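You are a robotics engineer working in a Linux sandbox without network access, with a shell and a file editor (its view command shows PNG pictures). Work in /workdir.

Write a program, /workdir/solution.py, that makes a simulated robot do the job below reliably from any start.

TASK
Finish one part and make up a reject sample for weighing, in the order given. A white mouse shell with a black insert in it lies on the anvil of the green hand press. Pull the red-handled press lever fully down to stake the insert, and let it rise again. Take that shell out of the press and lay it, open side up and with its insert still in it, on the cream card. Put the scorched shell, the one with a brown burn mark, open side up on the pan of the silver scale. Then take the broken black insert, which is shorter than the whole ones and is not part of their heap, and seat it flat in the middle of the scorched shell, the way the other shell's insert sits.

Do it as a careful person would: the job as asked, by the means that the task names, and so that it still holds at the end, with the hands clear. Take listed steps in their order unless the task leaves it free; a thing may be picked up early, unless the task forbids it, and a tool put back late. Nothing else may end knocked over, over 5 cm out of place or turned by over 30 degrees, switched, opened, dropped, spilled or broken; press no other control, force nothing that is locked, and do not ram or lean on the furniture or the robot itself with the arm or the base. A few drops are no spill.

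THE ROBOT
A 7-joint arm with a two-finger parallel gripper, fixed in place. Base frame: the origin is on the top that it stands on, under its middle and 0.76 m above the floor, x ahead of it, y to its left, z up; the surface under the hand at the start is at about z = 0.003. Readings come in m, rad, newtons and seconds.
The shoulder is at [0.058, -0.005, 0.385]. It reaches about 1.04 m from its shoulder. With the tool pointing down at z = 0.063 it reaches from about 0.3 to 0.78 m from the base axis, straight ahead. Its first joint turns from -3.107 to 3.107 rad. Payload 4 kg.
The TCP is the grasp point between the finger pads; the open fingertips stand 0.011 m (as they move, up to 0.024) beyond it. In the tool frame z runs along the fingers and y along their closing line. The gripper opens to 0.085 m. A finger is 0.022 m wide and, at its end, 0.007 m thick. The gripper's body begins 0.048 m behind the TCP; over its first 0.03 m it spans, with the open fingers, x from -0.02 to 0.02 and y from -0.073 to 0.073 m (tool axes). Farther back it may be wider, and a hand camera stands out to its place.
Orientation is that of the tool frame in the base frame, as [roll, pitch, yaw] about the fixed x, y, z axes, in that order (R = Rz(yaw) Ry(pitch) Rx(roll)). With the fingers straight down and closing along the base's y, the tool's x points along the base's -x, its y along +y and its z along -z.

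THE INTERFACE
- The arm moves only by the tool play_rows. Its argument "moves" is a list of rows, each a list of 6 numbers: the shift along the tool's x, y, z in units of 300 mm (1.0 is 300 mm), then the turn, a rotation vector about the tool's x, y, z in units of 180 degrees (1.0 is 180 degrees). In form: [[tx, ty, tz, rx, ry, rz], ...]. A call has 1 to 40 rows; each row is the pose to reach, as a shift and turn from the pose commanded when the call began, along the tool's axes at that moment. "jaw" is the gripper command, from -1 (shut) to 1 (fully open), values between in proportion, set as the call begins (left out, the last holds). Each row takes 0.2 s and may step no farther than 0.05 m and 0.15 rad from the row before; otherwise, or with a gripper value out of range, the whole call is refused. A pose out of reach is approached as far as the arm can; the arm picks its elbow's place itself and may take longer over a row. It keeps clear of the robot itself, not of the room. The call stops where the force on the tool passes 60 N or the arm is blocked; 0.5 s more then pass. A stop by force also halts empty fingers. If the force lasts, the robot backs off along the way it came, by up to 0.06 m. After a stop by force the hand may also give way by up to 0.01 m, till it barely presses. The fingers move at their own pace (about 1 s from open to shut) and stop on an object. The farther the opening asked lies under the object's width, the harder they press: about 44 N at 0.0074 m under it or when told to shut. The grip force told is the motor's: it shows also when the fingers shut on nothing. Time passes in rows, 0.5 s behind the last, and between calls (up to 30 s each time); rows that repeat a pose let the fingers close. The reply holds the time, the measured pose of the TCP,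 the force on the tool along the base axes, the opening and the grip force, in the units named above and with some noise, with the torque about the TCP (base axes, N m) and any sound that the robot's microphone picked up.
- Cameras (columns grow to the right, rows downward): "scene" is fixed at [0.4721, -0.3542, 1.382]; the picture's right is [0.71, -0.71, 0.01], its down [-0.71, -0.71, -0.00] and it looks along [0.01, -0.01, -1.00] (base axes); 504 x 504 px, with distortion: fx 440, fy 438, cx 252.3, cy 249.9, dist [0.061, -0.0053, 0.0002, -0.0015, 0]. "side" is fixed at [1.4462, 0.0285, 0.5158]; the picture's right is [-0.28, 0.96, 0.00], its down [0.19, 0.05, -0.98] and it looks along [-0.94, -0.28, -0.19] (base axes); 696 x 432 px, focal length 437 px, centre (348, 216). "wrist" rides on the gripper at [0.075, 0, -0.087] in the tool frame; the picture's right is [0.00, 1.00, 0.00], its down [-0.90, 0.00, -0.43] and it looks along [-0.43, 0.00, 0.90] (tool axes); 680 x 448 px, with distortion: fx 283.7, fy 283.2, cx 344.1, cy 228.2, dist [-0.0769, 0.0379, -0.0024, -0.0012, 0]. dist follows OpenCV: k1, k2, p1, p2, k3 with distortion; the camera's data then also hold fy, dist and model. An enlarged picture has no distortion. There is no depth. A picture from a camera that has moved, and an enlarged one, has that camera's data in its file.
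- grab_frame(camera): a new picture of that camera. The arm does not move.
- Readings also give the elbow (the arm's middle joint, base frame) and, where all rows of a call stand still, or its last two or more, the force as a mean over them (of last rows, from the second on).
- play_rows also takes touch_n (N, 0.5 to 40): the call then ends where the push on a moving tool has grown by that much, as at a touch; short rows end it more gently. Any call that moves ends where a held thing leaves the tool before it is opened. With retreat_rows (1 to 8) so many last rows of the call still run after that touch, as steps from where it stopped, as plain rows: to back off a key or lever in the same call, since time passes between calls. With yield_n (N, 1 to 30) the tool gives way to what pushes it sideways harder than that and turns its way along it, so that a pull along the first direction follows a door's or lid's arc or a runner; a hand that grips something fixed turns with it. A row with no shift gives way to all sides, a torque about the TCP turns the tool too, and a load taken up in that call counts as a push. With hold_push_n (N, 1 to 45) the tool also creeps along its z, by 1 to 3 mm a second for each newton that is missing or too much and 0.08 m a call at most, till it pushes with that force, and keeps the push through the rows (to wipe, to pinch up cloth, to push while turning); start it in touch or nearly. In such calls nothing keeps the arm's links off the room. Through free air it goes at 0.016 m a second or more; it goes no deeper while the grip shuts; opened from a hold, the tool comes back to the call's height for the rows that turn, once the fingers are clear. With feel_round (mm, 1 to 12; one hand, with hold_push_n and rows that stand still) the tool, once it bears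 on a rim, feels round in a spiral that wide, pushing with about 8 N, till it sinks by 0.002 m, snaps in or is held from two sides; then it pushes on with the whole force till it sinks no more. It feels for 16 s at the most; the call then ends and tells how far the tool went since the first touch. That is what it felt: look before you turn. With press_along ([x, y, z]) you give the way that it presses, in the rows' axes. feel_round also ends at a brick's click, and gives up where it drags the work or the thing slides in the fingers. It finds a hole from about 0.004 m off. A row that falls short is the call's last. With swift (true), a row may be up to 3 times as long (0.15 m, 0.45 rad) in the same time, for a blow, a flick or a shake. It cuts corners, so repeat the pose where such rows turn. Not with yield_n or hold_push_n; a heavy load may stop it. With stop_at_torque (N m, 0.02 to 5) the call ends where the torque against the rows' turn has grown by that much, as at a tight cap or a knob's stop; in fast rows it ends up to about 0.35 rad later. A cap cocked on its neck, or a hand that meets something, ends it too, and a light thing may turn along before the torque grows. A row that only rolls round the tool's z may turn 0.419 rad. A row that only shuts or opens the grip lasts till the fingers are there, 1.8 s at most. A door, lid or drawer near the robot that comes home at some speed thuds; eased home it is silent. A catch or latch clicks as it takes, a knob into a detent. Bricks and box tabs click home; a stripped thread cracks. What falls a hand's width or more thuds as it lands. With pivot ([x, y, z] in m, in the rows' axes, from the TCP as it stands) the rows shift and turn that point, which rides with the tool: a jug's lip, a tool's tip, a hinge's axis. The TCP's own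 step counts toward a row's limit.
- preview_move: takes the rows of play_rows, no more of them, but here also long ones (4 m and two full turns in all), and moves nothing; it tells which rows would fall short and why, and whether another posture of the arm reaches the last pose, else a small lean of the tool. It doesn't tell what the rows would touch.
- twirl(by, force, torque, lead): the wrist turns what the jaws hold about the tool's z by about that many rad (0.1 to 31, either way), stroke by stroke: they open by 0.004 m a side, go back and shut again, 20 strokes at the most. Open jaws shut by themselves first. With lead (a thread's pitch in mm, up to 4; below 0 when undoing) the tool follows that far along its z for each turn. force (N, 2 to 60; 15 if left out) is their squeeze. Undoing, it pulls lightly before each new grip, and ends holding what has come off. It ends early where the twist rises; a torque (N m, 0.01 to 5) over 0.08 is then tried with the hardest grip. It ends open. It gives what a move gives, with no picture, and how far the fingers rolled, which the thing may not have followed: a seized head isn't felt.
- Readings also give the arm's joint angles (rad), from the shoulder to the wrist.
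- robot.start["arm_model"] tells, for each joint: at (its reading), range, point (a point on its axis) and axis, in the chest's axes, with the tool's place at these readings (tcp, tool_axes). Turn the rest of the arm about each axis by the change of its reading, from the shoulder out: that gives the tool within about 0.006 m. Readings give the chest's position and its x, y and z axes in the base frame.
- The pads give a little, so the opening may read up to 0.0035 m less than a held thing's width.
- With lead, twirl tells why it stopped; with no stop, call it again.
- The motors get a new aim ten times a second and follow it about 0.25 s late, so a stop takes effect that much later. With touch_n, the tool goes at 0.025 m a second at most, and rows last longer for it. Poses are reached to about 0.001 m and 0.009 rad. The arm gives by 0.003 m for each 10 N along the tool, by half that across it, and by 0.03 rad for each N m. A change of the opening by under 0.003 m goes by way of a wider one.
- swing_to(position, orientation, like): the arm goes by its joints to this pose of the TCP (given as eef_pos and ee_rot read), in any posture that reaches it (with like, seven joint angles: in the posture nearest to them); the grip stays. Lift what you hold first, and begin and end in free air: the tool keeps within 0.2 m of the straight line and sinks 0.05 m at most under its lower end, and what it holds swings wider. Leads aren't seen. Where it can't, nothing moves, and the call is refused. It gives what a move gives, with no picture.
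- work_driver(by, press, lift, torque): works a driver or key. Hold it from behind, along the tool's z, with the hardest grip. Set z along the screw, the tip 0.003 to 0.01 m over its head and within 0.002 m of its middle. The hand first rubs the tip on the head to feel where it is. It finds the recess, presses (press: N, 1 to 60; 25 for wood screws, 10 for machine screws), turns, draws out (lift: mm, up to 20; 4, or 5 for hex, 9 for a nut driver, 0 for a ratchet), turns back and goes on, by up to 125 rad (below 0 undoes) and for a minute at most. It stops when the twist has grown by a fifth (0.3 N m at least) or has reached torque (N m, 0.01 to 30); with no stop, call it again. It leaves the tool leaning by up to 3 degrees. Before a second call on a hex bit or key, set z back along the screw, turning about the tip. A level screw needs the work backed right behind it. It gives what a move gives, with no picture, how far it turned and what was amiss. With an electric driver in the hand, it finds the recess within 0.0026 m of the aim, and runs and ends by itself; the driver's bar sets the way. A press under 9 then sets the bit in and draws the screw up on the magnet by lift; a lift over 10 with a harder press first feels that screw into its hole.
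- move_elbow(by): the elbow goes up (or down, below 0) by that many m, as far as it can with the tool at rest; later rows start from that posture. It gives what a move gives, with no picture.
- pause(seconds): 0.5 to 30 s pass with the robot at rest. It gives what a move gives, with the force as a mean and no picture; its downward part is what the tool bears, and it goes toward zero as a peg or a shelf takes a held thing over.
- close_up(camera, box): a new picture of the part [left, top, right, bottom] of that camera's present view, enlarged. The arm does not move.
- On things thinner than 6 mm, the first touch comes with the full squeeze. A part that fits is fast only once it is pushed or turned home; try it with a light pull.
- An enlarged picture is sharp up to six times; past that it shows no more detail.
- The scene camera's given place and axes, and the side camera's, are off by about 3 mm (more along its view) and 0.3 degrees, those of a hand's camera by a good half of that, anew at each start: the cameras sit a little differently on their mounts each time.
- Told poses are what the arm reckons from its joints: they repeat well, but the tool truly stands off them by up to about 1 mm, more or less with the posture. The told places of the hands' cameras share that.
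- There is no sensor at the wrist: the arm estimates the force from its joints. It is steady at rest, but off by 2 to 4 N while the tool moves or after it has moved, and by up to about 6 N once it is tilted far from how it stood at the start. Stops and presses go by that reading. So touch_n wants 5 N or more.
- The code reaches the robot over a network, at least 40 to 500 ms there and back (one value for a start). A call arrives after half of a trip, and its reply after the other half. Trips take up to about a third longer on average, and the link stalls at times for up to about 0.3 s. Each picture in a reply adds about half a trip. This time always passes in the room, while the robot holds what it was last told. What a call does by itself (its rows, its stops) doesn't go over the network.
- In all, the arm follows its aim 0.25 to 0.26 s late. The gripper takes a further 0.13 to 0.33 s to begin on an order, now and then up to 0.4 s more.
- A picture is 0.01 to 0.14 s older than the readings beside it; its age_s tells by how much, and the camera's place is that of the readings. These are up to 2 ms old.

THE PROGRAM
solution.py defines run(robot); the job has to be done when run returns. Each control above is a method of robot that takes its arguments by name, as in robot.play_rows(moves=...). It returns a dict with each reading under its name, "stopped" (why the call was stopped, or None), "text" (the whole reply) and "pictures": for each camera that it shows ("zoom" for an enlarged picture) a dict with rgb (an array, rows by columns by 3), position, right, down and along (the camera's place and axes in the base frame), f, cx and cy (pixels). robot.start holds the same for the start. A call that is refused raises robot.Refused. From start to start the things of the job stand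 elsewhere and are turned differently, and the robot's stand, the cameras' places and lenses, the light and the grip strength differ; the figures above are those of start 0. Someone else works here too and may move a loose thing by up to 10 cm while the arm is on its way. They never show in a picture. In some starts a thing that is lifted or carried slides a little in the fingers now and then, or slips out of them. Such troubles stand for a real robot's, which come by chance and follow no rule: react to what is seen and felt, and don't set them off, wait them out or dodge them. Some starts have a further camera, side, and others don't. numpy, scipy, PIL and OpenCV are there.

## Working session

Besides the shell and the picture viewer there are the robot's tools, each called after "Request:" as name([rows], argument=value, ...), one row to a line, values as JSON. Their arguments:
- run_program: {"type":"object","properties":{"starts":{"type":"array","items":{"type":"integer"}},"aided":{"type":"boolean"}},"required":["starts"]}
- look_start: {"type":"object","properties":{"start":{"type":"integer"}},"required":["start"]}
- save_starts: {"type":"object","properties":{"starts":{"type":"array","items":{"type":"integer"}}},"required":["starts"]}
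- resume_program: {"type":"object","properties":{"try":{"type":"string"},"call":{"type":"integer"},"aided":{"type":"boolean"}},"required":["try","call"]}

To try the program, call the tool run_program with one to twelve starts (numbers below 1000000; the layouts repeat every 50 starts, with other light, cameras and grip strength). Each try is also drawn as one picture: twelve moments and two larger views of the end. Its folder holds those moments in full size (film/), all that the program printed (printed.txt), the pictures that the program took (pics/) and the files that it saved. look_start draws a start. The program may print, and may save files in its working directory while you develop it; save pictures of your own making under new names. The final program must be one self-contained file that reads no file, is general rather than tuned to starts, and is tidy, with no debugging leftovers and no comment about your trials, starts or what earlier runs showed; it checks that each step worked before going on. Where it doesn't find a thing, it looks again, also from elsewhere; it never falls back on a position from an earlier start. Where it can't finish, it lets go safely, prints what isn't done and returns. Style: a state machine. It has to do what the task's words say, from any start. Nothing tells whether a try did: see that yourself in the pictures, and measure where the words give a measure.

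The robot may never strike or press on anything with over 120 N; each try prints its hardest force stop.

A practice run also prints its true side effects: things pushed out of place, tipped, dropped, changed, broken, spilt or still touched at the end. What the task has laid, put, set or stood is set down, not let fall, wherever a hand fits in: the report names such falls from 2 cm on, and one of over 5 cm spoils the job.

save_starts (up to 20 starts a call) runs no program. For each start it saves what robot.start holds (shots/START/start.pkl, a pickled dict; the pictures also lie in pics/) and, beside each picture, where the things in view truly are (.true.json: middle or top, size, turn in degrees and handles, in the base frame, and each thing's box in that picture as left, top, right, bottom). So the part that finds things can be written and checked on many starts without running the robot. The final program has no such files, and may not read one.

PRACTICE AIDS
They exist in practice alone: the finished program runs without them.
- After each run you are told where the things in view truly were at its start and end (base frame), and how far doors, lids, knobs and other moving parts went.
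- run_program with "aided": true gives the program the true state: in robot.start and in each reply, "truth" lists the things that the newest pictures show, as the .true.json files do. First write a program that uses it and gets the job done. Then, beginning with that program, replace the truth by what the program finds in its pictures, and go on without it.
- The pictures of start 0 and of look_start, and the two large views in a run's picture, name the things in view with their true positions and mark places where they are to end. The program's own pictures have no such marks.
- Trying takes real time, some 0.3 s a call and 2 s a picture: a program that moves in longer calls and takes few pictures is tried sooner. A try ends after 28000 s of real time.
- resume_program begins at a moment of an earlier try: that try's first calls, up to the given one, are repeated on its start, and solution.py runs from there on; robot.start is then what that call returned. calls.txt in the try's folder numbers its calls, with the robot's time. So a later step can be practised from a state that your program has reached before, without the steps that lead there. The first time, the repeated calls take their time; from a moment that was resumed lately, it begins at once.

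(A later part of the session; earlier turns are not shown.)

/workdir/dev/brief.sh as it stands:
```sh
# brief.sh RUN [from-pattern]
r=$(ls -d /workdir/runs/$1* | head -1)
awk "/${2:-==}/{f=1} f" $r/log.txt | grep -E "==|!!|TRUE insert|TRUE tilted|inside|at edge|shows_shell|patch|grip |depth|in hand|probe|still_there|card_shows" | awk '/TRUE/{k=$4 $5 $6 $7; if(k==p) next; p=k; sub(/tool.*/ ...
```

```bash
cd /workdir && sed -n 1,400p src/c_job.py
```

```text
class Eyes:
    """Takes pictures; those of the hand's camera are placed by the arm's own readings."""

    def __init__(self, robot, arm):
        self.robot, self.arm = robot, arm
        self.cameras = {name: View(picture) for name, picture in robot.start['pictures'].items()}
        self.mount = arm.pose.inverse() @ self.cameras['wrist'].eye

    def place(self, camera, view):
        if camera == 'wrist':
            view.eye = self.arm.pose @ self.mount
        return view

    def look(self, camera='wrist'):
        self.arm.settle()
        return self.place(camera, View(self.robot.grab_frame(camera=camera)['pictures'][camera]))

    def close_up(self, point, size, camera='wrist'):
        """An enlarged picture of a patch of that size round the point."""
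        self.arm.settle()
        whole = self.place(camera, self.cameras[camera])
        half = np.minimum(max(10, size / 2 / whole.grain(point)), whole.size / 2)
        middle = np.clip(whole.pixels(point), half, whole.size - half)
        corners = [int(corner) for corner in (*(middle - half), *(middle + half))]
        return self.place(camera, View(self.robot.close_up(camera=camera, box=corners)['pictures']['zoom']))

    def calibrate(self):
        """Corrects the hand camera's place by where it sees the open fingers."""
        view, told = self.look(), self.arm.pose @ STRIPS_AT
        seen, share = fit([view], STRIPS, spot(view, STRIPS, told, 0.006, [0])[0][1], 0.002, SHIFTING)
        if share > 0.8 and np.linalg.norm(seen.p - told.p) < 0.009:
            self.mount = self.mount.shifted((told.p - seen.p) @ self.arm.pose.R)


# ---------------------------------------------------------------- the hand's poses

PRESS_BALLS = np.vstack([balls([-0.08, 0.10, 0.03], [-0.08, 0.10, 0.38], 0.04, 9),
                         balls([-0.078, 0.06, 0.23], [-0.078, -0.025, 0.23], 0.04, 4),
                         balls([-0.078, 0.06, 0.29], [-0.078, -0.025, 0.29], 0.04, 4), [[-0.078, -0.03, 0.355, 0.045]],
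                         balls([-0.077, -0.035, 0.02], [-0.077, -0.035, 0.11], 0.06, 3),
                         balls(PIVOT - [0.04, 0, 0], PIVOT, 0.025, 2), balls(PIVOT, [0, -0.062, 0.495], 0.016, 9)])


def on_lever(press, angle, lean=0.4):
    """The tool round the handle when the lever is pulled by that angle; it leans from the pivot's line to spare reach."""
    out, along = np.array([0, -np.sin(LEVER_LEAN + angle), np.cos(LEVER_LEAN + angle)]), np.array([1.0, 0, 0])
    tool = press @ Pose(PIVOT + out * LEVER_LENGTH, np.column_stack([out, np.cross(along, out), along]))
    return Pose(tool.p, turn(lean * np.cross(tool.R[:, 2], unit(tool.p - SHOULDER))) @ tool.R)


def viewpoint(point, heading, dip, distance):
    """The tool's pose at which its camera looks at the point."""
    tool = Pose.pointing(point, heading, dip + np.arctan2(CAMERA_LOOKS[0], CAMERA_LOOKS[2]))
    return tool.shifted(-tool.R @ (CAMERA_LOOKS * distance + CAMERA_AT))


def upright_over(point, yaw):
    """The upright tool's pose at which its camera stands straight over the point."""
    tool = Pose.pointing(point + UP * 0.16, yaw, np.pi / 2)
    return tool.shifted(-tool.R @ CAMERA_AT)


def slanting(point, heading, pitch):
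    """The straddling tool's pose at which the lowest ends of its fingertips stand on both sides of the point."""
    tool = Pose.pointing(point, heading, pitch)
    return tool.shifted(-tool.R @ [-HALF_FINGER * np.sign(tool.R[2, 0].round(3)), 0, tip_reach(STRADDLE)])


def finger_points(opening):
    """Points on both fingers, in the tool's frame; a finger thickens from its tip on."""
    return np.array([(x, side * (opening / 2 + share * (0.007 + 0.3 * back)), tip_reach(opening) - back)
                     for x in np.linspace(-HALF_FINGER, HALF_FINGER, 9) for side in (1, -1) for share in (0, 0.5, 1)
                     for back in (0, 0.004, 0.012, 0.024)])


def span(tool, opening, outline, margin=0.0):
    """Where the part of the outline between the pads, widened by the margin, begins and ends along the closing line."""
    across, along, deep = tool.inverse()(outline).T
    along = along[(np.abs(across) < HALF_FINGER + margin) & (deep < tip_reach(opening) + margin)]
    return np.array([along.min(), along.max()]) if len(along) else np.zeros(2)


def looseness(tool, opening, outline):
    """How much narrower a grip gets where the thing turns, slides or lies lower: that is how it would squirt out."""
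    frame = Pose.flat(tool.p, bearing(tool.R[:, 1]))
    widths = np.array([np.ptp(span(frame @ wobble @ frame.inverse() @ tool, opening, outline)) for wobble in WOBBLES])
    return np.clip(np.ptp(span(tool, opening, outline)) - widths - 0.0003, 0, 0.003).sum()


def pinch(rim, heading, slope, lean=0, roll=1):
    """The tool's pose, in the shell's frame, with its fingers on both sides of the wall under that point of the rim."""
    tool = Pose.pointing(np.array(rim) / 1000, deg(heading), deg(slope), roll * np.pi / 2).backed(-0.013)
    return Pose(tool.p, tool.R @ turn([0, deg(lean) * roll, 0])).backed(tip_reach(0))


PRESS_PINCH = pinch((-50.5, -22.2, 24.5), 53, 65, lean=20)
WALLS = [((-49.5, -23.2, 24.5), 53, 65), ((52.5, -23.2, 24), 132, 60), ((-8, -37.5, 25), 84, 70)]
PINCHES = [pinch(np.multiply(rim, (1, side, 1)), heading * side, slope, roll=roll)
           for rim, heading, slope in WALLS for side in (1, -1) for roll in (1, -1)]

INSERT_WIDTH, STRADDLE, SQUEEZED = 0.0277, 0.040, 0.0205
TILTS = [(0, 0, 0), (20, 0, 0), (-20, 0, 0), (0, 20, 0), (0, -20, 0)]
FOOTPRINT = disc(0, 0, 0.028)
WOBBLES = [Pose.flat(np.array(shift) / 1000, swivel) for k in (1, -1, 2, -2)
           for shift, swivel in (((0, 0, 0), 0.12 * k), ((0, 1.5 * k, 0), 0), ((0, 3.5 * k, 0), 0), ((0, 0, 1.2 + 0.4 * k), 0))]
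PROBES = 0.0009 * np.array([(0, 0, 0), (1, 0, 0), (-1, 0, 0), (0, 1, 0), (0, -1, 0), (1, 1, 0), (-1, -1, 0), (1, -1, 0),
                            (-1, 1, 0), (2, 0, 0), (-2, 0, 0)])

Sighting = collections.namedtuple('Sighting', 'likeness pose shape')
Kind = collections.namedtuple('Kind', 'name forms least decoys')
Load = collections.namedtuple('Load', 'kind hold')
Grip = collections.namedtuple('Grip', 'cost tool opening width')
MAT_TOP = 0.003
GROUNDS = {GREEN: 0.0, DARK: MAT_TOP, PALE: PAN_TOP}
THE_SCALE = Kind('scale', [(SCALE, PAN_TOP)], 0.72, {})
THE_CARD = Kind('card', [(CARD, CARD_TOP)], 0.78, {})
THE_PART = Kind('finished part', [(WHOLE[PALE], CARD_TOP + FLOOR)], 0.55, {})
THE_SHELL = Kind('scorched shell', [(SCORCHED[ground], height) for ground, height in GROUNDS.items()], 0.66, {})
THE_INSERT = Kind('broken insert', [(shapes[ground], height) for shapes in (BROKEN, OVERTURNED) for ground, height in GROUNDS.items()],
                  0.48, WHOLE)

by_likeness = operator.attrgetter('likeness')


def measured(views, shape, pose, freedom=SLIDING):
    """The shape fitted to the views; its likeness is the share of its edges that show."""
    pose, share = fit(views, shape, pose, 1.2 * shape.cell, freedom)
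    return Sighting(share, pose, shape)


def tilted_shell(views, rough):
    """The pose of a shell that may lie aslant, and that the first view shows like one at the rough pose."""
    rim = rough(UP * RIM_TOP)
    guesses = [Pose(views[0].point_at(views[0].pixels(rim), rim[2] + rise), rough.R @ turn(deg(tilt))).backed(RIM_TOP)
               for rise in (-0.008, 0.008) for tilt in TILTS]
    return max((measured(views, SHELL, guess, FREE) for guess in guesses), key=by_likeness).pose


def insert_in(shell, above, aslant):
    """The broken insert as it lies in the shell, either side up and tilted any way; None if it doesn't show."""
    share, pose, shape = max((measured([above], shapes[PALE], guess) for shapes in (BROKEN, OVERTURNED)
                              for _, guess in spot(above, shapes[PALE], shell.raised(FLOOR), 0.035, count=2)), key=by_likeness)
    if share < 0.45:
        return None
    return max((measured([above, aslant], shape, pose.raised(height), FREE) for height in (0, 0.003, 0.006)), key=by_likeness)


# ---------------------------------------------------------------- the job

STEPS = ('staking the insert', 'laying the part on the card', 'putting the scorched shell on the scale',
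         'seating the broken insert', 'the last check')
MOST_TRIES = 14


class Job:
    """A state machine: each state does one step, checks it, and returns the next state."""

    def __init__(self, robot):
        self.arm = Arm(robot)
        self.eyes = Eyes(robot, self.arm)
        self.press = self.scale = self.card = self.part = self.shell = self.insert = self.outline = None
        self.staked = False
        self.load = None
        self.places = {}
        self.grips = []
        self.views = collections.deque(maxlen=6)
        self.tries = collections.Counter()
        self.steps_done = 0

    def run(self):
        after_trouble = {self.stake: self.survey, self.lay_part: self.check_part, self.weigh_shell: self.check_shell}
        after_trouble.update(dict.fromkeys((self.find_insert, self.seat_insert, self.fetch_insert, self.drag_insert, self.lay_aside,
                                            self.turn_over), self.check_insert))
        state = self.survey
        while state and self.tries[state] < MOST_TRIES:
            self.tries[state] += 1
            try:
                state = state()
            except Trouble as trouble:
                print(f'{state.__name__}: {trouble}')
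                self.stand_clear()
                state = after_trouble.get(state, state)
        self.stand_clear()
        print('Not done: ' + ', '.join(STEPS[self.steps_done:]) if state else 'Done.')

    def take_on(self, kind, pose):
        """Notes that the hand holds the thing at that pose."""
        self.load = Load(kind, pose.inverse() @ self.arm.pose)

    def let_go(self, opening):
        if self.load:
            self.places[self.load.kind.name] = (self.arm.pose @ self.load.hold.inverse()).p * [1, 1, 0]
        self.load = None
        self.arm.grip(opening)

    def times_tried(self, tool):
        """How often the hand has gripped at about that pose."""
        return sum(apart(tool.p, old.p) < 0.005 and np.linalg.norm(turn_between(tool.R, old.R)) < 0.2 for old in self.grips)

    def stand_clear(self):
        """Sets down what the hand holds, and draws back."""
        arm = self.arm
        try:
            if self.load and arm.now['grip_force'] > 5 and arm.opening > 0.001:
                arm.touch(arm.aim.raised(-0.16), step=0.005)
        except Trouble as trouble:
            print(trouble)
        self.let_go(arm.opening + 0.008)
        arm.move(arm.aim.backed(0.06), step=0.015)
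        arm.move(arm.aim.backed(0.03), opening=FULL_OPENING)

    # ------------------------------------------------------------ looking for things

    def vantages(self):
        """Names cameras to search with, moving the arm out of the way and to new lookouts in between."""
        yield 'scene'
        middle = bearing(self.scale.p) if self.scale else 0.0
        for heading in middle + np.array([1.3, 0.5, -0.4, -1.2]):
            self.arm.prepare([(0, [Pose.pointing(level(heading) * 0.38 + UP * 0.56, heading, deg(80))])])
            yield from ('scene', 'wrist')

    def over_scale(self, point, margin=0.0):
        return self.scale is not None and SCALE.gap(self.scale, np.array([*point[:2], PAN_TOP])) < margin

    def sightings(self, view, kind, near, reach):
        """Where the view shows a thing of that kind within reach of a point, the likeliest first."""
        found = []
        for shape, height in kind.forms:
            for likeness, pose in spot(view, shape, Pose.flat([*near[:2], height], 0), reach, count=3):
                supported = kind is THE_SCALE or self.over_scale(pose.p) == (height == PAN_TOP)
                if likeness < kind.least or not supported:
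                    continue
                if not kind.decoys or likeness > spot(view, kind.decoys[shape.look.ground], pose, 0.012)[0][0]:
                    found.append(Sighting(likeness, pose, shape))
        return sorted(found, key=lambda sighting: -sighting.likeness)

    def likely_places(self, kind):
        """Where to look for a thing: where it last was, then wherever it shows from afar."""
        if kind.name in self.places:
            yield self.places[kind.name]
        near = self.places.get(kind.name, self.scale([0, 0.2, 0]) if self.scale else self.press.p * 0.7)
        tiles = sorted((near + step for step in lattice(0.28 if kind is THE_PART else 0.84, 0.28).reshape(-1, 3)),
                       key=lambda tile: apart(tile, near))
        for camera in self.vantages():
            view = self.eyes.look(camera)
            if view.grain(near) < 1.3 * kind.forms[0][0].cell:
                found = self.sightings(view, kind, near, 0.6)
            else:
                found = []
                for tile in tiles:
                    if view.shows(tile) and 0.15 < apart(tile, (0, 0)) < 1.0 and not (found and found[0].likeness > 0.65):
                        found += self.sightings(self.eyes.close_up(tile, 0.38, camera), kind, tile, 0.15)
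                        found.sort(key=lambda sighting: -sighting.likeness)
            yield from (sighting.pose.p for sighting in found[:2])

    def look_down(self, point, distance, dips=(90, 65)):
        self.arm.prepare([(abs(swerve) + 0.2 * (dips[0] - dip), [viewpoint(point, bearing(point) + swerve, deg(dip), distance)])
                          for swerve in (0, 0.5, -0.5, 1, -1) for dip in dips])
        self.views.append(self.eyes.look())
        return self.views[-1]

    def measure(self, kind, place):
        """Looks down on the place and measures the thing there, or near there; None if it isn't there."""
        radius = kind.forms[0][0].radius
        distance = 0.17 + radius
        for _ in range(2):
            view = self.look_down(place, distance)
            if kind is THE_INSERT:
                view = self.eyes.close_up(place, 0.28)
            found = next((sighting for sighting in self.sightings(view, kind, place, 0.13) if kind is not THE_INSERT
                          or measured([view], sighting.shape, sighting.pose).likeness > 0.52), None)
            if not found:
                return None
            place, off = found.pose.p, apart(found.pose.p, place)
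            if off < 0.04:
                view = self.eyes.close_up(place, 2.6 * radius)
                fitted = [(likeness, measured([view], shape, pose)) for likeness, pose, shape in self.sightings(view, kind, place, 0.012)]
                if fitted:
                    self.places[kind.name] = place
                    return max(fitted, key=lambda pair: pair[0] + pair[1].likeness)[1]
        return None

    def still_there(self, kind, shell):
        """Whether a look from where the hand is shows the shell of that kind at that pose."""
        self.views.append(self.eyes.look())
        shape, pose = (BURN_MARK, shell) if kind is THE_SHELL else (WHOLE[PALE], shell.raised(FLOOR))
        likeness, seen = spot(self.views[-1], shape, pose, 0.03, deg(np.arange(-40, 41, 10)))[0]
        return likeness > 0.5 and apart(seen.p, pose.p) < 0.014 and abs(wrap(seen.yaw - pose.yaw)) < deg(35)

    def locate(self, kind):
        for place in self.likely_places(kind):
            sighting = self.measure(kind, place)
            if sighting:
                return sighting
        raise Trouble(f'the {kind.name} is not to be found')

    # ------------------------------------------------------------ the press

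    def survey(self):
        for camera in self.vantages():
            press = find_press(self.eyes.look(camera))
            if press:
                self.set_press(press)
                return self.stake
        raise Trouble('the press is not to be found')

    def set_press(self, press):
        self.press = press
        self.arm.linkage.obstacles = np.column_stack([press(PRESS_BALLS[:, :3]), PRESS_BALLS[:, 3]])

    def handle_offset(self):
        """How far the raised handle stands from where it is thought to be."""
        view, tool = self.eyes.look(), on_lever(self.press, 0, lean=0)
        likeness, handle = spot(view, HANDLE, tool @ Pose([0, 0, 0], turn([np.pi, 0, 0])), 0.04, [0])[0]
        if likeness < 0.6:
            raise Trouble('the handle is not up')
        return view.point_at(view.pixels(fit([view], HANDLE, handle, HANDLE.cell)[0].p), tool.p[2]) - tool.p

    def stake(self):
        arm = self.arm

        def arc(first, last, step):
            return [on_lever(self.press, deg(angle)) for angle in np.linspace(first, last, 2 + int(abs(last - first) / step))]

        arm.prepare([(0, [on_lever(self.press, 0).backed(0.13)] + arc(0, 110, 10))], with_hand=False)
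        self.eyes.calibrate()
        self.set_press(self.press.shifted(self.handle_offset()))
        if not self.staked:
            arm.go(on_lever(self.press, 0).backed(0.06))
            arm.go(on_lever(self.press, 0), touch_n=10)
            arm.grip(0.036)
            stop = arm.move(*arc(0, 96, 4))
            if not stop:
                stop = arm.move(*arc(98, 120, 2), touch_n=25)
                arm.move(arm.aim, rest=10, hold_push_n=35, press_along=[0, 1, 0])
            _, back, up = self.press.inverse()(arm.pose.p) - PIVOT
            angle = np.degrees(np.arctan2(-back, up) - LEVER_LEAN)
            self.staked = bool(stop) and angle > 101
            arm.move(*arc(angle, 0, 4))
            arm.grip(FULL_OPENING)
            arm.go(on_lever(self.press, 0).backed(0.13))
            if not self.staked:
                raise Trouble('the lever did not come fully down')
            self.handle_offset()
        self.steps_done = 1
        return self.check_part

    # ------------------------------------------------------------ the two shells

    def leaning(self, rough):
        """The pose of a shell that has just been seen and may lie aslant, by a second look from the side."""
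        self.arm.prepare([(-abs(swerve), [viewpoint(rough.p, bearing(rough.p) + swerve, deg(55), 0.28)])
                          for swerve in (0.5, -0.5, 0.2, -0.2)])
        return tilted_shell([self.views[-1], self.eyes.close_up(rough.p, 0.22)], rough)

    def part_on_anvil(self):
        """The part's pose by its insert, anywhere from under the ram to the anvil's front; None if the anvil is bare."""
        seat = (self.press @ ON_ANVIL).raised(FLOOR)
        self.arm.prepare([(abs(swerve), [viewpoint(seat.p, seat.yaw + swerve, deg(50), 0.28)]) for swerve in (0, 0.15, -0.15)])
        for out in (0, 0.05):
            near = seat @ Pose.flat([-out, 0, 0], 0)
            view = self.eyes.close_up(near.p, 0.14)
            likeness, pose = spot(view, WHOLE[PALE], near, 0.03, ALL_ROUND[np.cos(ALL_ROUND) > 0.7])[0]
            if likeness > 0.45:
                share, pose, _ = measured([view], WHOLE[PALE], pose)
                if share > 0.8 and apart(pose.p, seat.p) < 0.03:
                    return pose.raised(-FLOOR)
                self.views.append(self.eyes.close_up(pose.p, 0.22))
                return self.leaning(pose.raised(-FLOOR))
        return None

    def card_shows(self, view):
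        """Whether the card's corners show where they were; the part may cover the rest."""
        corners = CARD_FACE / 1000
        inside, outside = (view.read(self.card(corners + np.sign(corners) * by), view.blurred(0.002, self.card.p))[:, LIGHTNESS]
                           for by in (-0.007, 0.012))
        return np.sum(inside - np.median(outside) > 0.5) >= 3

    def check_part(self):
        if self.scale is None:
            self.scale = self.locate(THE_SCALE).pose
        if self.card is None or not self.card_shows(self.look_down(self.card.p, 0.24)):
            self.card = self.locate(THE_CARD).pose
        anvil = self.press @ ON_ANVIL
        last = self.places.get(THE_PART.name, anvil.p)
        found = self.measure(THE_PART, last) if apart(last, anvil.p) > 0.15 else None
        if not found:
            self.part = self.part_on_anvil()
            if self.part:
                return self.lay_part
            self.places[THE_PART.name] = anvil([-0.15, 0, 0]) * [1, 1, 0]
            found = self.locate(THE_PART)
        self.part = found.pose.raised(-FLOOR)
        if np.any(np.abs(self.card.inverse()(self.part.p)[:2]) > (0.018, 0.012)):
            self.part = self.leaning(self.part)
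            return self.lay_part
        self.steps_done = 2
        return self.check_shell
```

```bash
cd /workdir && sed -n 400,760p src/c_job.py
```

```text
        return self.check_shell

    def carry_shell(self, kind, shell, choices, with_hand=True):
        """Pinches a shell's wall and sets it down; each choice is the poses from the pinch to the place."""
        arm = self.arm
        _, near, at, *way, place, clear = arm.prepare(
            [(cost, [poses[0].backed(0.13), poses[0].backed(0.04), *poses, poses[-1].backed(0.06)]) for cost, poses in choices], with_hand)
        arm.go(near, opening=0.018)
        if not self.still_there(kind, shell):
            raise Trouble(f'the {kind.name} has moved')
        self.grips.append(at)
        if arm.touch(at, step=0.01) and np.linalg.norm(arm.pose.p - at.p) > 0.005:
            raise Trouble('the fingers met something')
        arm.grip(0)
        if not 0.0012 < arm.opening < 0.006:
            raise Trouble('the fingers did not get the wall')
        self.take_on(kind, shell)
        arm.go(*way, step=0.02)
        arm.touch(place.raised(-0.008))
        self.let_go(0.012)
        arm.go(clear, step=0.015)
        arm.go(clear.raised(0.04), opening=FULL_OPENING)

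    def moves_across(self, shell, places, height):
        """The ways to take a shell that lies in the open to one of the (cost, pose) places."""
        choices = []
        for (cost, place), hold in itertools.product(places, PINCHES):
            at, to = shell @ hold, place @ hold
            cost += 0.15 * sum(abs(wrap(bearing(tool.R[:, 2]) - bearing(tool.p))) for tool in (at, to))
            cost += 0.2 * abs(wrap(place.yaw - shell.yaw)) + 10 * max(0, 0.85 + at.R[2, 2]) + self.times_tried(at)
            tips = at(finger_points(0.018))
            cost += 5 * np.any((SCALE.gap(self.scale, tips) < 0.012) & (tips[:, 2] < PAN_TOP + 0.004))
            choices.append((cost, [at, at.raised(height - shell(POCKET.points)[:, 2].min()), to.raised(height - place.p[2]), to.raised(0.008), to]))
        return choices

    def lay_part(self):
        part, card = self.part, self.card
        yaw = part.yaw + wrap(2 * (card.yaw - part.yaw)) / 2
        places = [(5 * abs(swerve), Pose.flat(card.p, yaw + swerve)) for swerve in (0, 0.12, 0.25)]
        if part.p[2] < ON_ANVIL.p[2] / 2:
            self.carry_shell(THE_PART, part, self.moves_across(part, places, 0.016 if apart(part.p, card.p) < 0.04 else 0.045))
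        else:
            at, rest = part @ PRESS_PINCH, 0.14 + (self.press @ ON_ANVIL).inverse()(part.p)[0]
            out = [at, at.raised(0.003), at.shifted(UP * 0.003 - level(part.yaw) * rest)]
            self.carry_shell(THE_PART, part, [(cost, out + [place.raised(height) @ PRESS_PINCH for height in (0.05, 0.012, 0)])
                                              for cost, place in places], with_hand=False)
        return self.check_part

    def shell_on_edge(self):
        """The scorched shell's pose if it has come down on the scale's edge on its way to the pan, or None."""
        way = np.linspace([*self.shell.p[:2], PAN_TOP], self.scale.p, 100)
        edge = way[np.abs(SCALE.gap(self.scale, way)).argmin()]
        view, axis = self.look_down(edge, 0.24), np.cross(UP, SCALE.outward(self.scale, edge))
        likeness, pose = max((spot(view, GROUNDLESS, Pose(edge, turn(axis * tilt)), 0.06)[0] for tilt in (0, deg(33))),
                             key=operator.itemgetter(0))
        return self.leaning(pose) if likeness > 0.62 else None

    def check_shell(self):
        self.scale = self.locate(THE_SCALE).pose
        found = shell = None
        if self.shell:
            found = self.measure(THE_SHELL, self.places[THE_SHELL.name])
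            if not found or abs(SCALE.gap(self.scale, found.pose.p)) < 0.045:
                shell = self.shell_on_edge()
        self.shell = shell or (found or self.locate(THE_SHELL)).pose
        if apart(self.shell.p, self.scale.p) > 0.015:
            return self.weigh_shell
        self.steps_done = 3
        return self.check_insert

    def weigh_shell(self):
        places = [(abs(swerve), self.scale @ Pose.flat([0, 0, 0], end + swerve)) for end in (0, np.pi)
                  for swerve in (0, 0.4, -0.4, 0.8, -0.8)]
        self.carry_shell(THE_SHELL, self.shell, self.moves_across(self.shell, places, PAN_TOP + 0.011))
        return self.check_shell

    # ------------------------------------------------------------ the broken insert

    def hold_on_insert(self):
        """The upright tool's pose in the insert's frame; of its two ways round, the one that suits the shell."""
        return Pose.pointing(UP * tip_reach(STRADDLE), np.pi * (np.cos(self.shell.yaw - bearing(self.shell.p)) < 0), np.pi / 2)

    def check_insert(self):
        self.views.clear()
        heading = (self.shell @ self.hold_on_insert()).yaw
        _, over = self.arm.prepare([(0, [upright_over(self.shell.p + level(heading) * beyond, heading) for beyond in (0.06, 0)])])
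        if not self.still_there(THE_SHELL, self.shell):
            return self.check_shell
        aslant = self.eyes.close_up(self.shell.p, 0.11)
        self.arm.go(over)
        above = self.eyes.close_up(self.shell.p, 0.13)
        inside = insert_in(self.shell, above, aslant)
        if inside:
            lie = self.shell.raised(FLOOR).inverse() @ inside.pose
            DBG('inside', inside.likeness, inside.shape is BROKEN[PALE], lie)
            if (inside.shape is BROKEN[PALE] and apart(lie.p, (0, 0)) < 0.004 and abs(lie.yaw) < deg(10) and lie.p[2] < 0.0017
                    and lie.R[2, 2] > np.cos(deg(6))):
                self.steps_done = 4
                return self.review
            self.outline = inside.pose(inside.shape.points)
            return self.fetch_insert
        self.outline = black_patch(above, self.shell.raised(0.008), lambda points: SHELL.gap(self.shell, points) < -0.002, PALE)
        if self.outline is not None:
            return self.fetch_insert
        pins = find_pins(self.eyes.close_up(self.shell(PINS.mean(axis=0)), 0.035), self.shell)
        if pins is None:
            print('the pins do not show')
            return self.check_shell
        self.shell = pins
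        return self.find_insert

    def leaning_insert(self, place):
        """The insert's outline, if it leans against the scale's back near that place."""
        along, back, _ = self.scale.inverse()(place)
        if abs(along) > 0.1 or abs(back - SCALE_BACK) > 0.04:
            return None
        strip = self.scale @ Pose.flat([np.clip(along, -0.05, 0.05), SCALE_BACK + 0.017, -PAN_TOP / 2], 0)
        self.look_down(strip([0, -0.015, 0]), 0.2)
        patch = black_patch(self.eyes.close_up(strip.p, 0.12), strip,
                            lambda points: np.all(np.abs(strip.inverse()(points)[..., :2]) < (0.04, 0.015), axis=-1), GREEN)
        return None if patch is None else patch * [1, 1, 0] + UP * 0.003

    def find_insert(self):
        last = self.places.get(THE_INSERT.name)
        self.insert = None if last is None else self.measure(THE_INSERT, last)
        if last is not None and not self.insert:
            self.outline = self.leaning_insert(last)
            if self.outline is not None:
                return self.drag_insert
        self.insert = _, insert, shape = self.insert or self.locate(THE_INSERT)
        self.outline, tool = insert(shape.points), insert @ self.hold_on_insert()
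        if shape in OVERTURNED.values():
            if self.in_the_open(insert.p):
                return self.turn_over
        elif self.resting(tool, STRADDLE).p[2] < tool.p[2] + 0.001:
            return self.seat_insert
        return self.drag_insert if self.over_scale(insert.p, 0.035) and not self.over_scale(insert.p) else self.fetch_insert

    def ground_under(self, points):
        """How high the scale and the scorched shell stand at the points."""
        inner, gap = self.shell.inverse()(points), SHELL.gap(self.shell, points)
        on_pin = np.linalg.norm(inner[..., None, :2] - PINS[:, :2], axis=-1).min(axis=-1) < 0.003
        heights = np.select([on_pin, POCKET.gap(self.shell, points) < -0.001, gap < 0.003],
                            [PINS[0, 2], FLOOR, np.clip(RIM_TOP + 1.5 * gap, LEDGE, RIM_TOP)], 0.0)
        return heights + PAN_TOP * (SCALE.gap(self.scale, points) < 0.002)

    def resting(self, tool, opening):
        """The tool raised or lowered till its fingers just rest on what is under them."""
        points = tool(finger_points(opening))
        return tool.raised((self.ground_under(points) - points[:, 2]).max())

    def bare(self, points):
        """Which of the points have shown as plain green table."""
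        return np.any([(view.read(points, view.blurred(0.003, self.scale.p))[..., GREENNESS] > 0.22) & view.shows(points)
                       for view in self.views], axis=0)

    def in_the_open(self, point):
        return self.bare(point * [1, 1, 0] + disc(0, 0, 0.045)).all()

    def low_way(self, start, goal, winding=0):
        """Poses of the insert from where it lies to over the goal, always as low as what is under it allows."""
        gate = goal.p if self.over_scale(start.p) == self.over_scale(goal.p) else self.scale([0, 0.125, 0])
        swivel = wrap(goal.yaw - start.yaw) + winding
        stops = [Pose.flat(start.p + (gate - start.p) * share, start.yaw + swivel * share) for share in (0.25, 0.5, 0.75, 1)]
        way = [start] + in_steps(start, stops + [goal], 0.008, 0.1)
        feet = np.array([pose.p * [1, 1, 0] + FOOTPRINT for pose in way])
        scale_gap, shell_gap = SCALE.gap(self.scale, feet), SHELL.gap(self.shell, feet)
        known = self.bare(feet) | (scale_gap < 0.03) | (np.linalg.norm(feet[..., :2] - start.p[:2], axis=2) < 0.04)
        under = np.select([shell_gap < 0.001, scale_gap < 0.001, known], [PAN_TOP + RIM_TOP, PAN_TOP, 0.0], 0.042)
        heights = ndimage.maximum_filter1d(under.max(axis=1), 3) + 0.007
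        return [Pose([*pose.p[:2], height], pose.R) for pose, height in zip(way, heights)]

    def grip_insert(self, at, opening, lift):
        """Lowers the fingers on both sides of the insert, as far as its ground lets them, and grips it."""
        arm = self.arm
        arm.go(at.raised(0.045), opening=opening)
        arm.touch(at.raised(-0.008), step=0.005)
        depth = arm.pose.p[2] - at.p[2]
        DBG('depth', depth * 1000)
        if depth > 0.012:
            raise Trouble('the fingers met something')
        arm.go(Pose([*at.p[:2], arm.pose.p[2] + lift], at.R))
        arm.grip(SQUEEZED)
        if arm.opening < SQUEEZED + 0.002:
            raise Trouble('the fingers did not get the insert')

    def take_insert(self):
        """Grips the insert across its spine; returns its way to the seat."""
        arm, hold, (_, insert, shape) = self.arm, self.hold_on_insert(), self.insert
        self.views.append(self.eyes.look('scene'))
        ways = [self.low_way(insert, self.shell, winding) for winding in (0, 2 * np.pi, -2 * np.pi)
                if abs(wrap(self.shell.yaw - insert.yaw) + winding) < 5.9]
        choices = [(0.01 * len(way), [upright_over(insert.p, (insert @ hold).yaw), insert @ hold] + [pose @ hold for pose in way[::3]])
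                   for way in ways]
        chosen = arm.prepare(choices)
        share, insert, _ = measured([self.eyes.close_up(insert.p, 0.07)], shape, insert)
        if share < 0.6:
            raise Trouble('the insert has moved')
        self.grip_insert(insert @ hold, STRADDLE, 0.0015)
        DBG('vertical', arm.pose.inverse() @ insert)
        self.take_on(THE_INSERT, insert)
        return next(way for way, (_, poses) in zip(ways, choices) if poses is chosen)

    def seen_in_hand(self):
        """The insert's pose between the fingers, or None if it sits far from how it was gripped."""
        expected = self.arm.pose @ self.load.hold.inverse()
        view = self.eyes.close_up(expected.p, 0.06)
        likeness, pose = spot(view, BROKEN[PALE], expected, 0.007, deg(np.arange(-12, 13, 4)))[0]
        seen = measured([view], BROKEN[PALE], pose).pose
        slide = np.linalg.norm(seen(PINS) - expected(PINS), axis=1).max()
        DBG('in hand', self.arm.pose.inverse() @ seen, likeness, slide * 1000)
        return seen if likeness > 0.45 and slide < 0.0012 + 0.0004 * self.tries[self.lay_aside] else None

    def seat_insert(self):
        arm, seat = self.arm, self.shell.raised(FLOOR)
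        way = self.take_insert()
        if abs(arm.opening - INSERT_WIDTH) > 0.002:
            return self.lay_aside
        hold = Pose(UP * self.load.hold.p[2], self.hold_on_insert().R)
        near = 1 + next(k for k, pose in enumerate(way) if apart(pose.p, seat.p) < 0.075)
        arm.go(*[pose @ hold for pose in way[:near]])
        if near > 1 and not self.still_there(THE_SHELL, self.shell):
            return self.lay_aside
        arm.go(*[pose @ hold for pose in way[near - 1:]])
        if arm.touch(seat.raised(0.012) @ hold, step=0.005):
            return self.lay_aside
        seen = self.seen_in_hand()
        if seen is None:
            return self.lay_aside
        self.take_on(THE_INSERT, seen)
        for probe in PROBES:
            target = seat @ Pose.flat(probe, 0) @ self.load.hold
            arm.come_down_on(target.raised(0.0072))
            arm.touch(target.raised(-0.002), step=0.0016)
            DBG('probe', probe * 1000, seat.inverse() @ arm.pose @ self.load.hold.inverse(), arm.pose.p[2])
            if arm.pose.p[2] - target.p[2] < 0.0036:
                self.let_go(arm.opening + 0.005)
                arm.go(arm.aim.raised(0.045), step=0.01)
                arm.grip(FULL_OPENING)
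                return self.check_insert
        return self.lay_aside

    def grip_on(self, outline, tool):
        """The grip that the fingers get when they come down near that pose, or None."""
        opening = 0.0
        for _ in range(3):
            ends = span(tool, STRADDLE, outline, 0.001)
            if abs(ends.mean()) < 0.001 and abs(np.ptp(ends) + 0.005 - opening) < 0.002:
                tool = max((self.resting(tool, opening - less) for less in (0, 0.006)), key=lambda pose: pose.p[2])
                width = np.ptp(span(tool, opening, outline))
                cost = (150 * (looseness(tool, opening, outline) + np.ptp(ends) - width) + 0.6 * abs(tool.R[2, 0])
                        + 30 * (np.ptp(outline @ tool.R[:, 1]) - width))
                return Grip(cost, tool, opening, width) if width > 0.0245 else None
            opening = np.ptp(ends) + 0.005
            if not 0.025 < opening < 0.06:
                return None
            tool = self.resting(tool.shifted(tool.R[:, 1] * ends.mean()), opening)
        return None

    def grips_on(self, outline):
        """Distinct grips on the outline, upright or slanting, the best first."""
        under = np.append(outline.mean(axis=0)[:2], outline[:, 2].min() - 0.003)
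        grips = filter(None, (self.grip_on(outline, slanting(under + level(heading) * aside, heading, deg(pitch)))
                              for heading in ALL_ROUND[:24] for aside in np.linspace(-0.02, 0.02, 17) for pitch in (90, 60, 120)))
        distinct = []
        for grip in sorted(grips, key=operator.attrgetter('cost')):
            if all(np.linalg.norm(turn_between(grip.tool.R, other.tool.R)) > 0.3 for other in distinct):
                distinct.append(grip)
        return distinct

    def fetch_insert(self):
        """Takes the insert out of a tight place, by whatever grip fits there."""
        grips = self.grips_on(self.outline)
        for grip in grips[:4]: DBG('grip', grip.cost, self.shell.inverse() @ grip.tool, grip.opening, grip.width)
        tools = [(grip.cost + self.times_tried(grip.tool) + 0.2 * (tool.R[2, 0] < -0.1), tool, grip) for grip in grips[:6]
                 for tool in (grip.tool, grip.tool @ Pose.flat([0, 0, 0], np.pi))]
        _, at, _ = self.arm.prepare([(5 * cost, [tool.raised(0.08), tool, tool.shifted(self.scale.R[:, 1] * 0.05 + UP * 0.03)])
                                     for cost, tool, _ in tools])
        grip = next(grip for _, tool, grip in tools if tool is at)
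        DBG('grip chosen', grip.cost)
        self.grips.append(grip.tool)
        self.grip_insert(at, grip.opening, 0)
        middle = self.outline.mean(axis=0)
        self.take_on(THE_INSERT, Pose.flat([*middle[:2], at(finger_points(grip.opening))[:, 2].min()], 0))
        if middle[2] < PAN_TOP + LEDGE and POCKET.gap(self.shell, middle) > 0.008:
            # The shell's wall juts out: the insert has to come out from under it before it can rise.
            self.arm.go(self.arm.aim.shifted(SHELL.outward(self.shell, middle) * 0.02 + UP * 0.001), step=0.008)
        return self.lay_aside

    def drag_insert(self):
        """Grips the insert close along the scale's side, and draws it away over the table."""
        arm, middle = self.arm, self.outline.mean(axis=0) * [1, 1, 0]
        outward, gaps = SCALE.outward(self.scale, middle), SCALE.gap(self.scale, self.outline)
        middle += outward * (max(0.0045, gaps.min()) + HALF_FINGER - SCALE.gap(self.scale, middle))
        tool = slanting(middle, bearing(outward), np.pi / 2)
        ends = span(tool, STRADDLE, self.outline, 0.003)
        tool, opening = tool.shifted(tool.R[:, 1] * ends.mean()), np.ptp(ends) + 0.012
        _, at, _ = arm.prepare([(0, [at.raised(0.08), at, at.shifted(outward * 0.06)])
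                                for at in (tool, tool @ Pose.flat([0, 0, 0], np.pi))])
        self.grip_insert(at, opening, 0.0015)
        self.take_on(THE_INSERT, Pose.flat(middle, 0))
        arm.go(arm.aim.shifted(outward * 0.06 + UP * 0.001), step=0.01)
        self.let_go(arm.opening + 0.008)
        arm.go(arm.aim.raised(0.06), step=0.015)
        arm.grip(FULL_OPENING)
        return self.check_insert

    def lay_aside(self):
        """Lays the held insert on the open table behind the scale."""
        arm, hold = self.arm, self.load.hold
        start = arm.aim @ hold.inverse()
        spots = self.scale(np.array([(0, 0.165, -PAN_TOP), (0.08, 0.165, -PAN_TOP), (-0.08, 0.165, -PAN_TOP), (0, 0.24, -PAN_TOP)]))
        goal = Pose.flat(max(spots, key=self.in_the_open), start.yaw)
        arm.go(*[pose @ hold for pose in self.low_way(start, goal)])
        arm.touch(goal.raised(-0.01) @ hold)
        self.let_go(arm.opening + 0.008)
        arm.go(arm.aim.raised(0.06), step=0.015)
        arm.grip(FULL_OPENING)
        return self.check_insert

    def turn_over(self):
        """Grips the overturned insert at a slant, stands it on its end leaning over, and lets it lie down."""
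        arm, (_, insert, shape) = self.arm, self.insert
        self.views.append(self.eyes.look('scene'))
        choices = []
        for end, swerve in itertools.product((0, np.pi), ALL_ROUND[::4]):
            heading, last_heading = insert.yaw + end, insert.yaw + end + wrap(swerve)
            at = slanting(insert.p, heading, deg(128))
            down = Pose.pointing(insert.p + UP * 0.062, last_heading, deg(24))
            under_hand = Pose.flat(insert.p, last_heading)([(-x, y, 0) for x in (0.06, 0.1, 0.14, 0.18) for y in (-0.04, 0, 0.04)])
            choices.append((0.3 * abs(wrap(swerve)) + 3 * np.mean(~self.bare(under_hand)),
                            [at.raised(0.06), at, at.raised(0.02), Pose.pointing(down.p, last_heading, np.pi / 2), down]))
        _, at, *way = arm.prepare(choices)
        if spot(self.eyes.look(), shape, insert, 0.004, [0])[0][0] < 0.4:
            raise Trouble('the insert has moved')
        self.grip_insert(at, STRADDLE, 0.0008)
        self.take_on(THE_INSERT, insert)
        arm.go(*way, step=0.02)
        arm.touch(way[-1].raised(-0.06), step=0.004)
        self.let_go(0.05)
        arm.go(arm.aim.raised(0.1), step=0.02)
        arm.grip(FULL_OPENING)
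        return self.check_insert

    def review(self):
        """A last look at the card and the scale, from clear above them."""
        self.look_down((self.card.p + self.scale.p) / 2, 0.33)
        if self.card_shows(self.views[-1]) and self.still_there(THE_PART, self.part) and self.still_there(THE_SHELL, self.shell):
            return None
        return self.check_part


def run(robot):
    Job(robot).run()
```

```bash
cd /workdir && cat dev/hooks.py dev/build.sh dev/b2.sh dev/griptest.py dev/off.py; ls; ls runs 2>/dev/null | tail -20
```

```text
import builtins, functools, traceback, pickle
_log=open('log.txt','w',buffering=1)
def _s(x):
    if isinstance(x,Pose): return '<%.1f %.1f %.1f y%.1f t%.1f>'%(*(x.p*1000),np.degrees(x.yaw),np.degrees(np.arccos(min(1,abs(x.R[2,2])))))
    if isinstance(x,Sighting): return '(%.2f %s %s)'%(x.likeness,_s(x.pose),_name(x.shape))
    if isinstance(x,Kind): return x.name
    if isinstance(x,Shape): return _name(x)
    if isinstance(x,View): return 'view%s'%getattr(x,'n','')
    if isinstance(x,(float,np.floating)): return '%.4g'%x
    if isinstance(x,np.ndarray): return str(np.round(x,4).tolist()) if x.size<8 else 'arr'
    if isinstance(x,(list,tuple)): return '['+' '.join(map(_s,x[:3]))+(' ..]' if len(x)>3 else ']')
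    return str(x)
def _name(s):
    for k,v in list(globals().items()):
        if isinstance(v,dict) and k.isupper():
            for g,w in v.items():
                if w is s: return k+{GREEN:'g',PALE:'p',DARK:'d'}.get(g,'')
    return next((k for k,v in globals().items() if v is s),'?')
_J=[]
def DBG(*a): builtins.print('%4.0f'%(_J[0].arm.now['time_s'] if _J else 0),*map(_s,a),file=_log)
_P=[]
def print(*a):
    DBG('!!',*a); builtins.print('%.0f'%_J[0].arm.now['time_s'],*[str(x)[:70] for x in a]); _P.append(str(a))
    if _P[-4:]==[_P[-1]]*4 or (_P[-2:]==[_P[-1]]*2 and 'to be found' in _P[-1]): globals()['MOST_TRIES']=0
def _trace(owner,name,args=True):
    f=getattr(owner,name) if owner else globals()[name]
    @functools.wraps(f)
    def g(*a,**k):
        if not args: DBG('==',name)
        r=f(*a,**k)
        if args: DBG('  ',name,*[x for x in a if not isinstance(x,(Job,Arm,Eyes))][:4],'->',r)
        return r
    setattr(owner,name,g) if owner else globals().__setitem__(name,g)
for _n in ('fit','find_press','find_pins'): _trace(None,_n)
for _n in ('sightings','handle_offset','card_shows','still_there'): _trace(Job,_n)
for _n in [n for n in vars(Job) if n in ('survey','stake','review') or n.startswith(('check_','lay_','weigh_','seat_','turn_','drag_','fetch_','stand_','find_'))]: _trace(Job,_n,False)
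_move=Arm.move
def _m(s,*p,**k):
    try: r=_move(s,*p,**k); return r
    finally: DBG('     move',len(p),p[-1],'at',s.pose,'op',s.opening,s.now['grip_force'],'F',s.now['force'],(s.now['stopped'] or '')[:50],[x for x in s.now['text'].split('\n') if 'heard' in x or 'sound' in x] or '')
Arm.move=_m
_swing=Arm.swing
def _w(s,p,q): _swing(s,p,q); DBG('     swing',p,np.round(s.q,2))
Arm.swing=_w
_place=Eyes.place; _N=[0]
def _p(s,c,v):
    v=_place(s,c,v)
    if v is not s.cameras[c]:
        v.n=_N[0]; _N[0]+=1
        pickle.dump(dict(jpg=cv2.imencode('.jpg',v.rgb[...,::-1],[1,97])[1],eye=(v.eye.p,v.eye.R),focal=v.focal,centre=v.centre,lens=v.lens,tool=(s.arm.pose.p,s.arm.pose.R)),open('v%03d.pkl'%v.n,'wb'))
    return v
Eyes.place=_p
_vi=View.__init__
def _v(s,p): _vi(s,p); s.rgb=p['rgb']
View.__init__=_v
_spot=spot
def spot(v,shape,near,reach,*a,**k):
    r=_spot(v,shape,near,reach,*a,**k)
    if 'count' not in k and shape not in (WHOLE[GREEN],WHOLE[DARK]): DBG('     spot',v,shape,r)
    return r
class _R:
    def __init__(s,r): s._r=r
    def __getattr__(s,n):
        f=getattr(s._r,n)
        if n not in ('grab_frame','close_up'): return f
        def g(**k):
            r=f(**k)
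            for t in r.get('truth') or []:
                if t['name']=='broken button insert':
                    P=Pose.flat(t['centre'],deg(t['yaw'])); P.p=P([0.0063,0,0]); DBG('        TRUE insert',P,t.get('tilt',0),'tool',_J[0].arm.pose.inverse()@P)
                if t['name'] in ('mouse shell','scorched mouse shell') and (t.get('tilt',0)>2 or _P) and t.get('tilt',0)!=177: DBG('        TRUE tilted',t['name'],t['centre'],t['yaw'],t.get('tilt',0))
                if t['name']=='mouse shell seat': DBG('        TRUE seat',Pose.flat(t['top'],deg(t['yaw'])))
            return r
        return g

def run(robot):
    robot=_R(robot)
    if RESUME:
        import re
        now=robot.pause(seconds=0.5)
        robot.start=pickle.load(open('/workdir/shots/%s/start.pkl'%RESUME.split('start')[1],'rb'))
    j=Job(robot); _J.append(j)
    if RESUME:
        j.arm.now=now; j.arm.aim=j.arm.pose
        L=open('/workdir/runs/%s/log.txt'%RESUME).read()
        def P(t):
            x=[float(k) for k in re.findall(r'-?\d+\.?\d*',t)]; return Pose.flat(np.array(x[:3])/1000,deg(x[3]))
        j.eyes.mount=Pose(np.array(eval(re.search(r'mount (\[.*\])',L)[1]))/1000,j.eyes.mount.R)
        j.set_press(P(re.search(r'find_press.*(<.*>)',L)[1])); j.staked=True
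        j.scale=P(re.search(r'fit.*SCALE.*\[(<.*>)',L)[1]); j.card=P(re.search(r'fit.*CARD.*\[(<.*>)',L)[1])
        j.part=P(re.findall(r'fit.*WHOLEp.*\[(<.*>)',L)[-1]).raised(-FLOOR)
        j.places={THE_SCALE.name:j.scale.p,THE_SHELL.name:j.scale.p,THE_PART.name:j.card.p}
        j.survey=j.check_shell
    if DROPS and isinstance(DROPS[0],dict):
        n=next(n for n in DROPS[0] if np.allclose(pickle.load(open('/workdir/shots/%d/start.pkl'%n,'rb'))['pictures']['scene']['position'],robot.start['pictures']['scene']['position']))
        D=DROPS[0][n]; DROPS[:]=D
        if all(d[0]!='i' for d in D):
            def check_insert(): return None
            j.check_insert=check_insert
    if DROPS: _drops(j); globals()['MOST_TRIES']=14+2*len(DROPS)
    j.run(); DBG('mount',j.eyes.mount.p*1000)
def _drops(j):
    """dev only: lets the load fall to practise the recoveries. (kind, distance from its goal in mm[, height of its foot, dx, dyaw])"""
    todo=list(DROPS); move=Arm.move; state=[None]
    for n in ('seat_insert','weigh_shell','lay_part','lay_aside','turn_over','fetch_insert','drag_insert'):
        def w(f,n):
            def g(): state[0]=n; return f()
            g.__name__=n; return g
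        setattr(j,n,w(getattr(j,n),n))
    def m(s,*p,**k):
        if todo and j.load and state[0]=={'i':'seat_insert','s':'weigh_shell','p':'lay_part'}[todo[0][0]] and 'touch_n' not in k:
            kind,d,*more=todo[0]; hold=j.load.hold; goal={'i':j.shell,'s':j.scale,'p':j.card}[kind]
            way=in_steps(s.aim,p,0.002,0.1); n=next((n for n,q in enumerate(way) if apart((q@hold.inverse()).p,goal.p)<=d/1000+0.0015),None)
            if n is not None:
                todo.pop(0); move(s,*way[:n+1][::-1][::6][::-1])
                if more:
                    z,dx,dyaw=more; q=way[n]@hold.inverse()
                    move(s,Pose([*(q.p+goal.R[:,0]*dx/1000)[:2],z/1000],turn(UP*deg(dyaw))@q.R)@hold)
                move(s,s.aim,rest=3,opening=s.opening+(0.006 if kind=='i' else 0.012)); s.settle(); raise Trouble('TEST DROP %s %s %s'%(kind,d,more))
        return move(s,*p,**k)
    Arm.move=m

_loc=Job.likely_places
def _lp(s,kind):
    t0=s.arm.now['time_s']
    for p in _loc(s,kind):
        if s.arm.now['time_s']-t0>200: DBG('!! long search'); globals()['MOST_TRIES']=0; return
        yield p
Job.likely_places=_lp
cd /workdir; cat src/a_core.py src/b_vision.py src/c_job.py dev/hooks.py > solution.py
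echo "RESUME='$1'; DROPS=[$2]" >> solution.py
python3 -m pyflakes solution.py 2>/dev/null | head; python3 -c "import ast;ast.parse(open('/workdir/solution.py').read())"
sh /workdir/dev/brief.sh $1 "${2:-TEST DROP}" | grep -vE "stand_clear|-> True|== check_insert|== find_insert|^ [0-9]+ grip [0-9]|TRUE tilted mouse shell .* 17[0-9]" | awk '$2=="patch" && $3<100 {next} {print}' | cut -c1-100
exec(open('/workdir/dev/off.py').read())
j=job(8); S=j.shell; sh=BROKEN[PALE]
def lie(x,y,z,yaw,rx=0,ry=0): return S.raised(FLOOR)@Pose(np.array([x,y,z])/1000,turn(UP*deg(yaw))@turn([deg(rx),deg(ry),0]))
ims=[]
for a in [(6,-7,0.7,0,-5),(0,-4.2,0,0),(1,1,3,5,12),(5,3,2,90),(-8,-10,2,30,-8),(0,58,-2,-5),(0,108,-23,1),(0,0,0,0)]:
    P=lie(*a); o=P(sh.points); t=time.time(); G=j.grips_on(o); print(a,'%.1fs'%(time.time()-t),[('%.2f'%g.cost,round(g.width*1000),round(np.degrees(np.arcsin(g.tool.R[2,0])))) for g in G[:4]])
    c=S.inverse()(P.p); pts=S(lattice(0.045,0.00025)+c*[1,1,0]); h=j.ground_under(pts.reshape(-1,3)).reshape(pts.shape[:2])
    im=cv2.cvtColor(np.uint8(np.clip(230-(h-0.021)*8000,40,255)),cv2.COLOR_GRAY2BGR)
    px=lambda p:tuple(np.int32((S.inverse()(p)-c)[:2]/0.00025+180).tolist())
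    for p in o: cv2.circle(im,px(p),1,(0,0,0),-1)
    for g,col in zip(G[:2],[(0,0,255),(255,0,0)]):
        f=g.tool(finger_points(g.opening))
        for p in f[f[:,2]<f[:,2].min()+0.0045]: cv2.circle(im,px(p),2,col,-1)
    ims.append(im[::-1])
cv2.imwrite('/tmp/a.png',np.vstack([np.hstack(ims[:4]),np.hstack(ims[4:])]))
import pickle,sys,time,re,glob
def DBG(*a): pass
exec(''.join(open('/workdir/src/'+f).read() for f in ('a_core.py','b_vision.py','c_job.py')))
class Fake:
    class Refused(Exception): pass
    def __init__(s,n): s.start=pickle.load(open(f'/workdir/shots/{n}/start.pkl','rb'))
def job(n):
    j=Job(Fake(n)); j.set_press(find_press(j.eyes.cameras['scene'])); j.arm.swing=lambda p,q:None
    import json
    T=json.load(open(glob.glob(f'/workdir/shots/{n}/pics/*scene*.true.json')[0])); T=T if isinstance(T,list) else T['things']
    t=next(t for t in T if t['name']=='bench scale pan'); j.scale=Pose.flat(t['top'],deg(t['yaw'])); j.shell=j.scale
    return j
dev
dump.py
pics
runs
shots
solution.py
src
start0
035_start11
035_start12
035_start13
035_start3
035_start4
035_start5
035_start6
035_start7
036_start24
036_start25
036_start26
036_start27
036_start28
036_start29
036_start30
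036_start31
036_start32
036_start33
036_start34
036_start35
```

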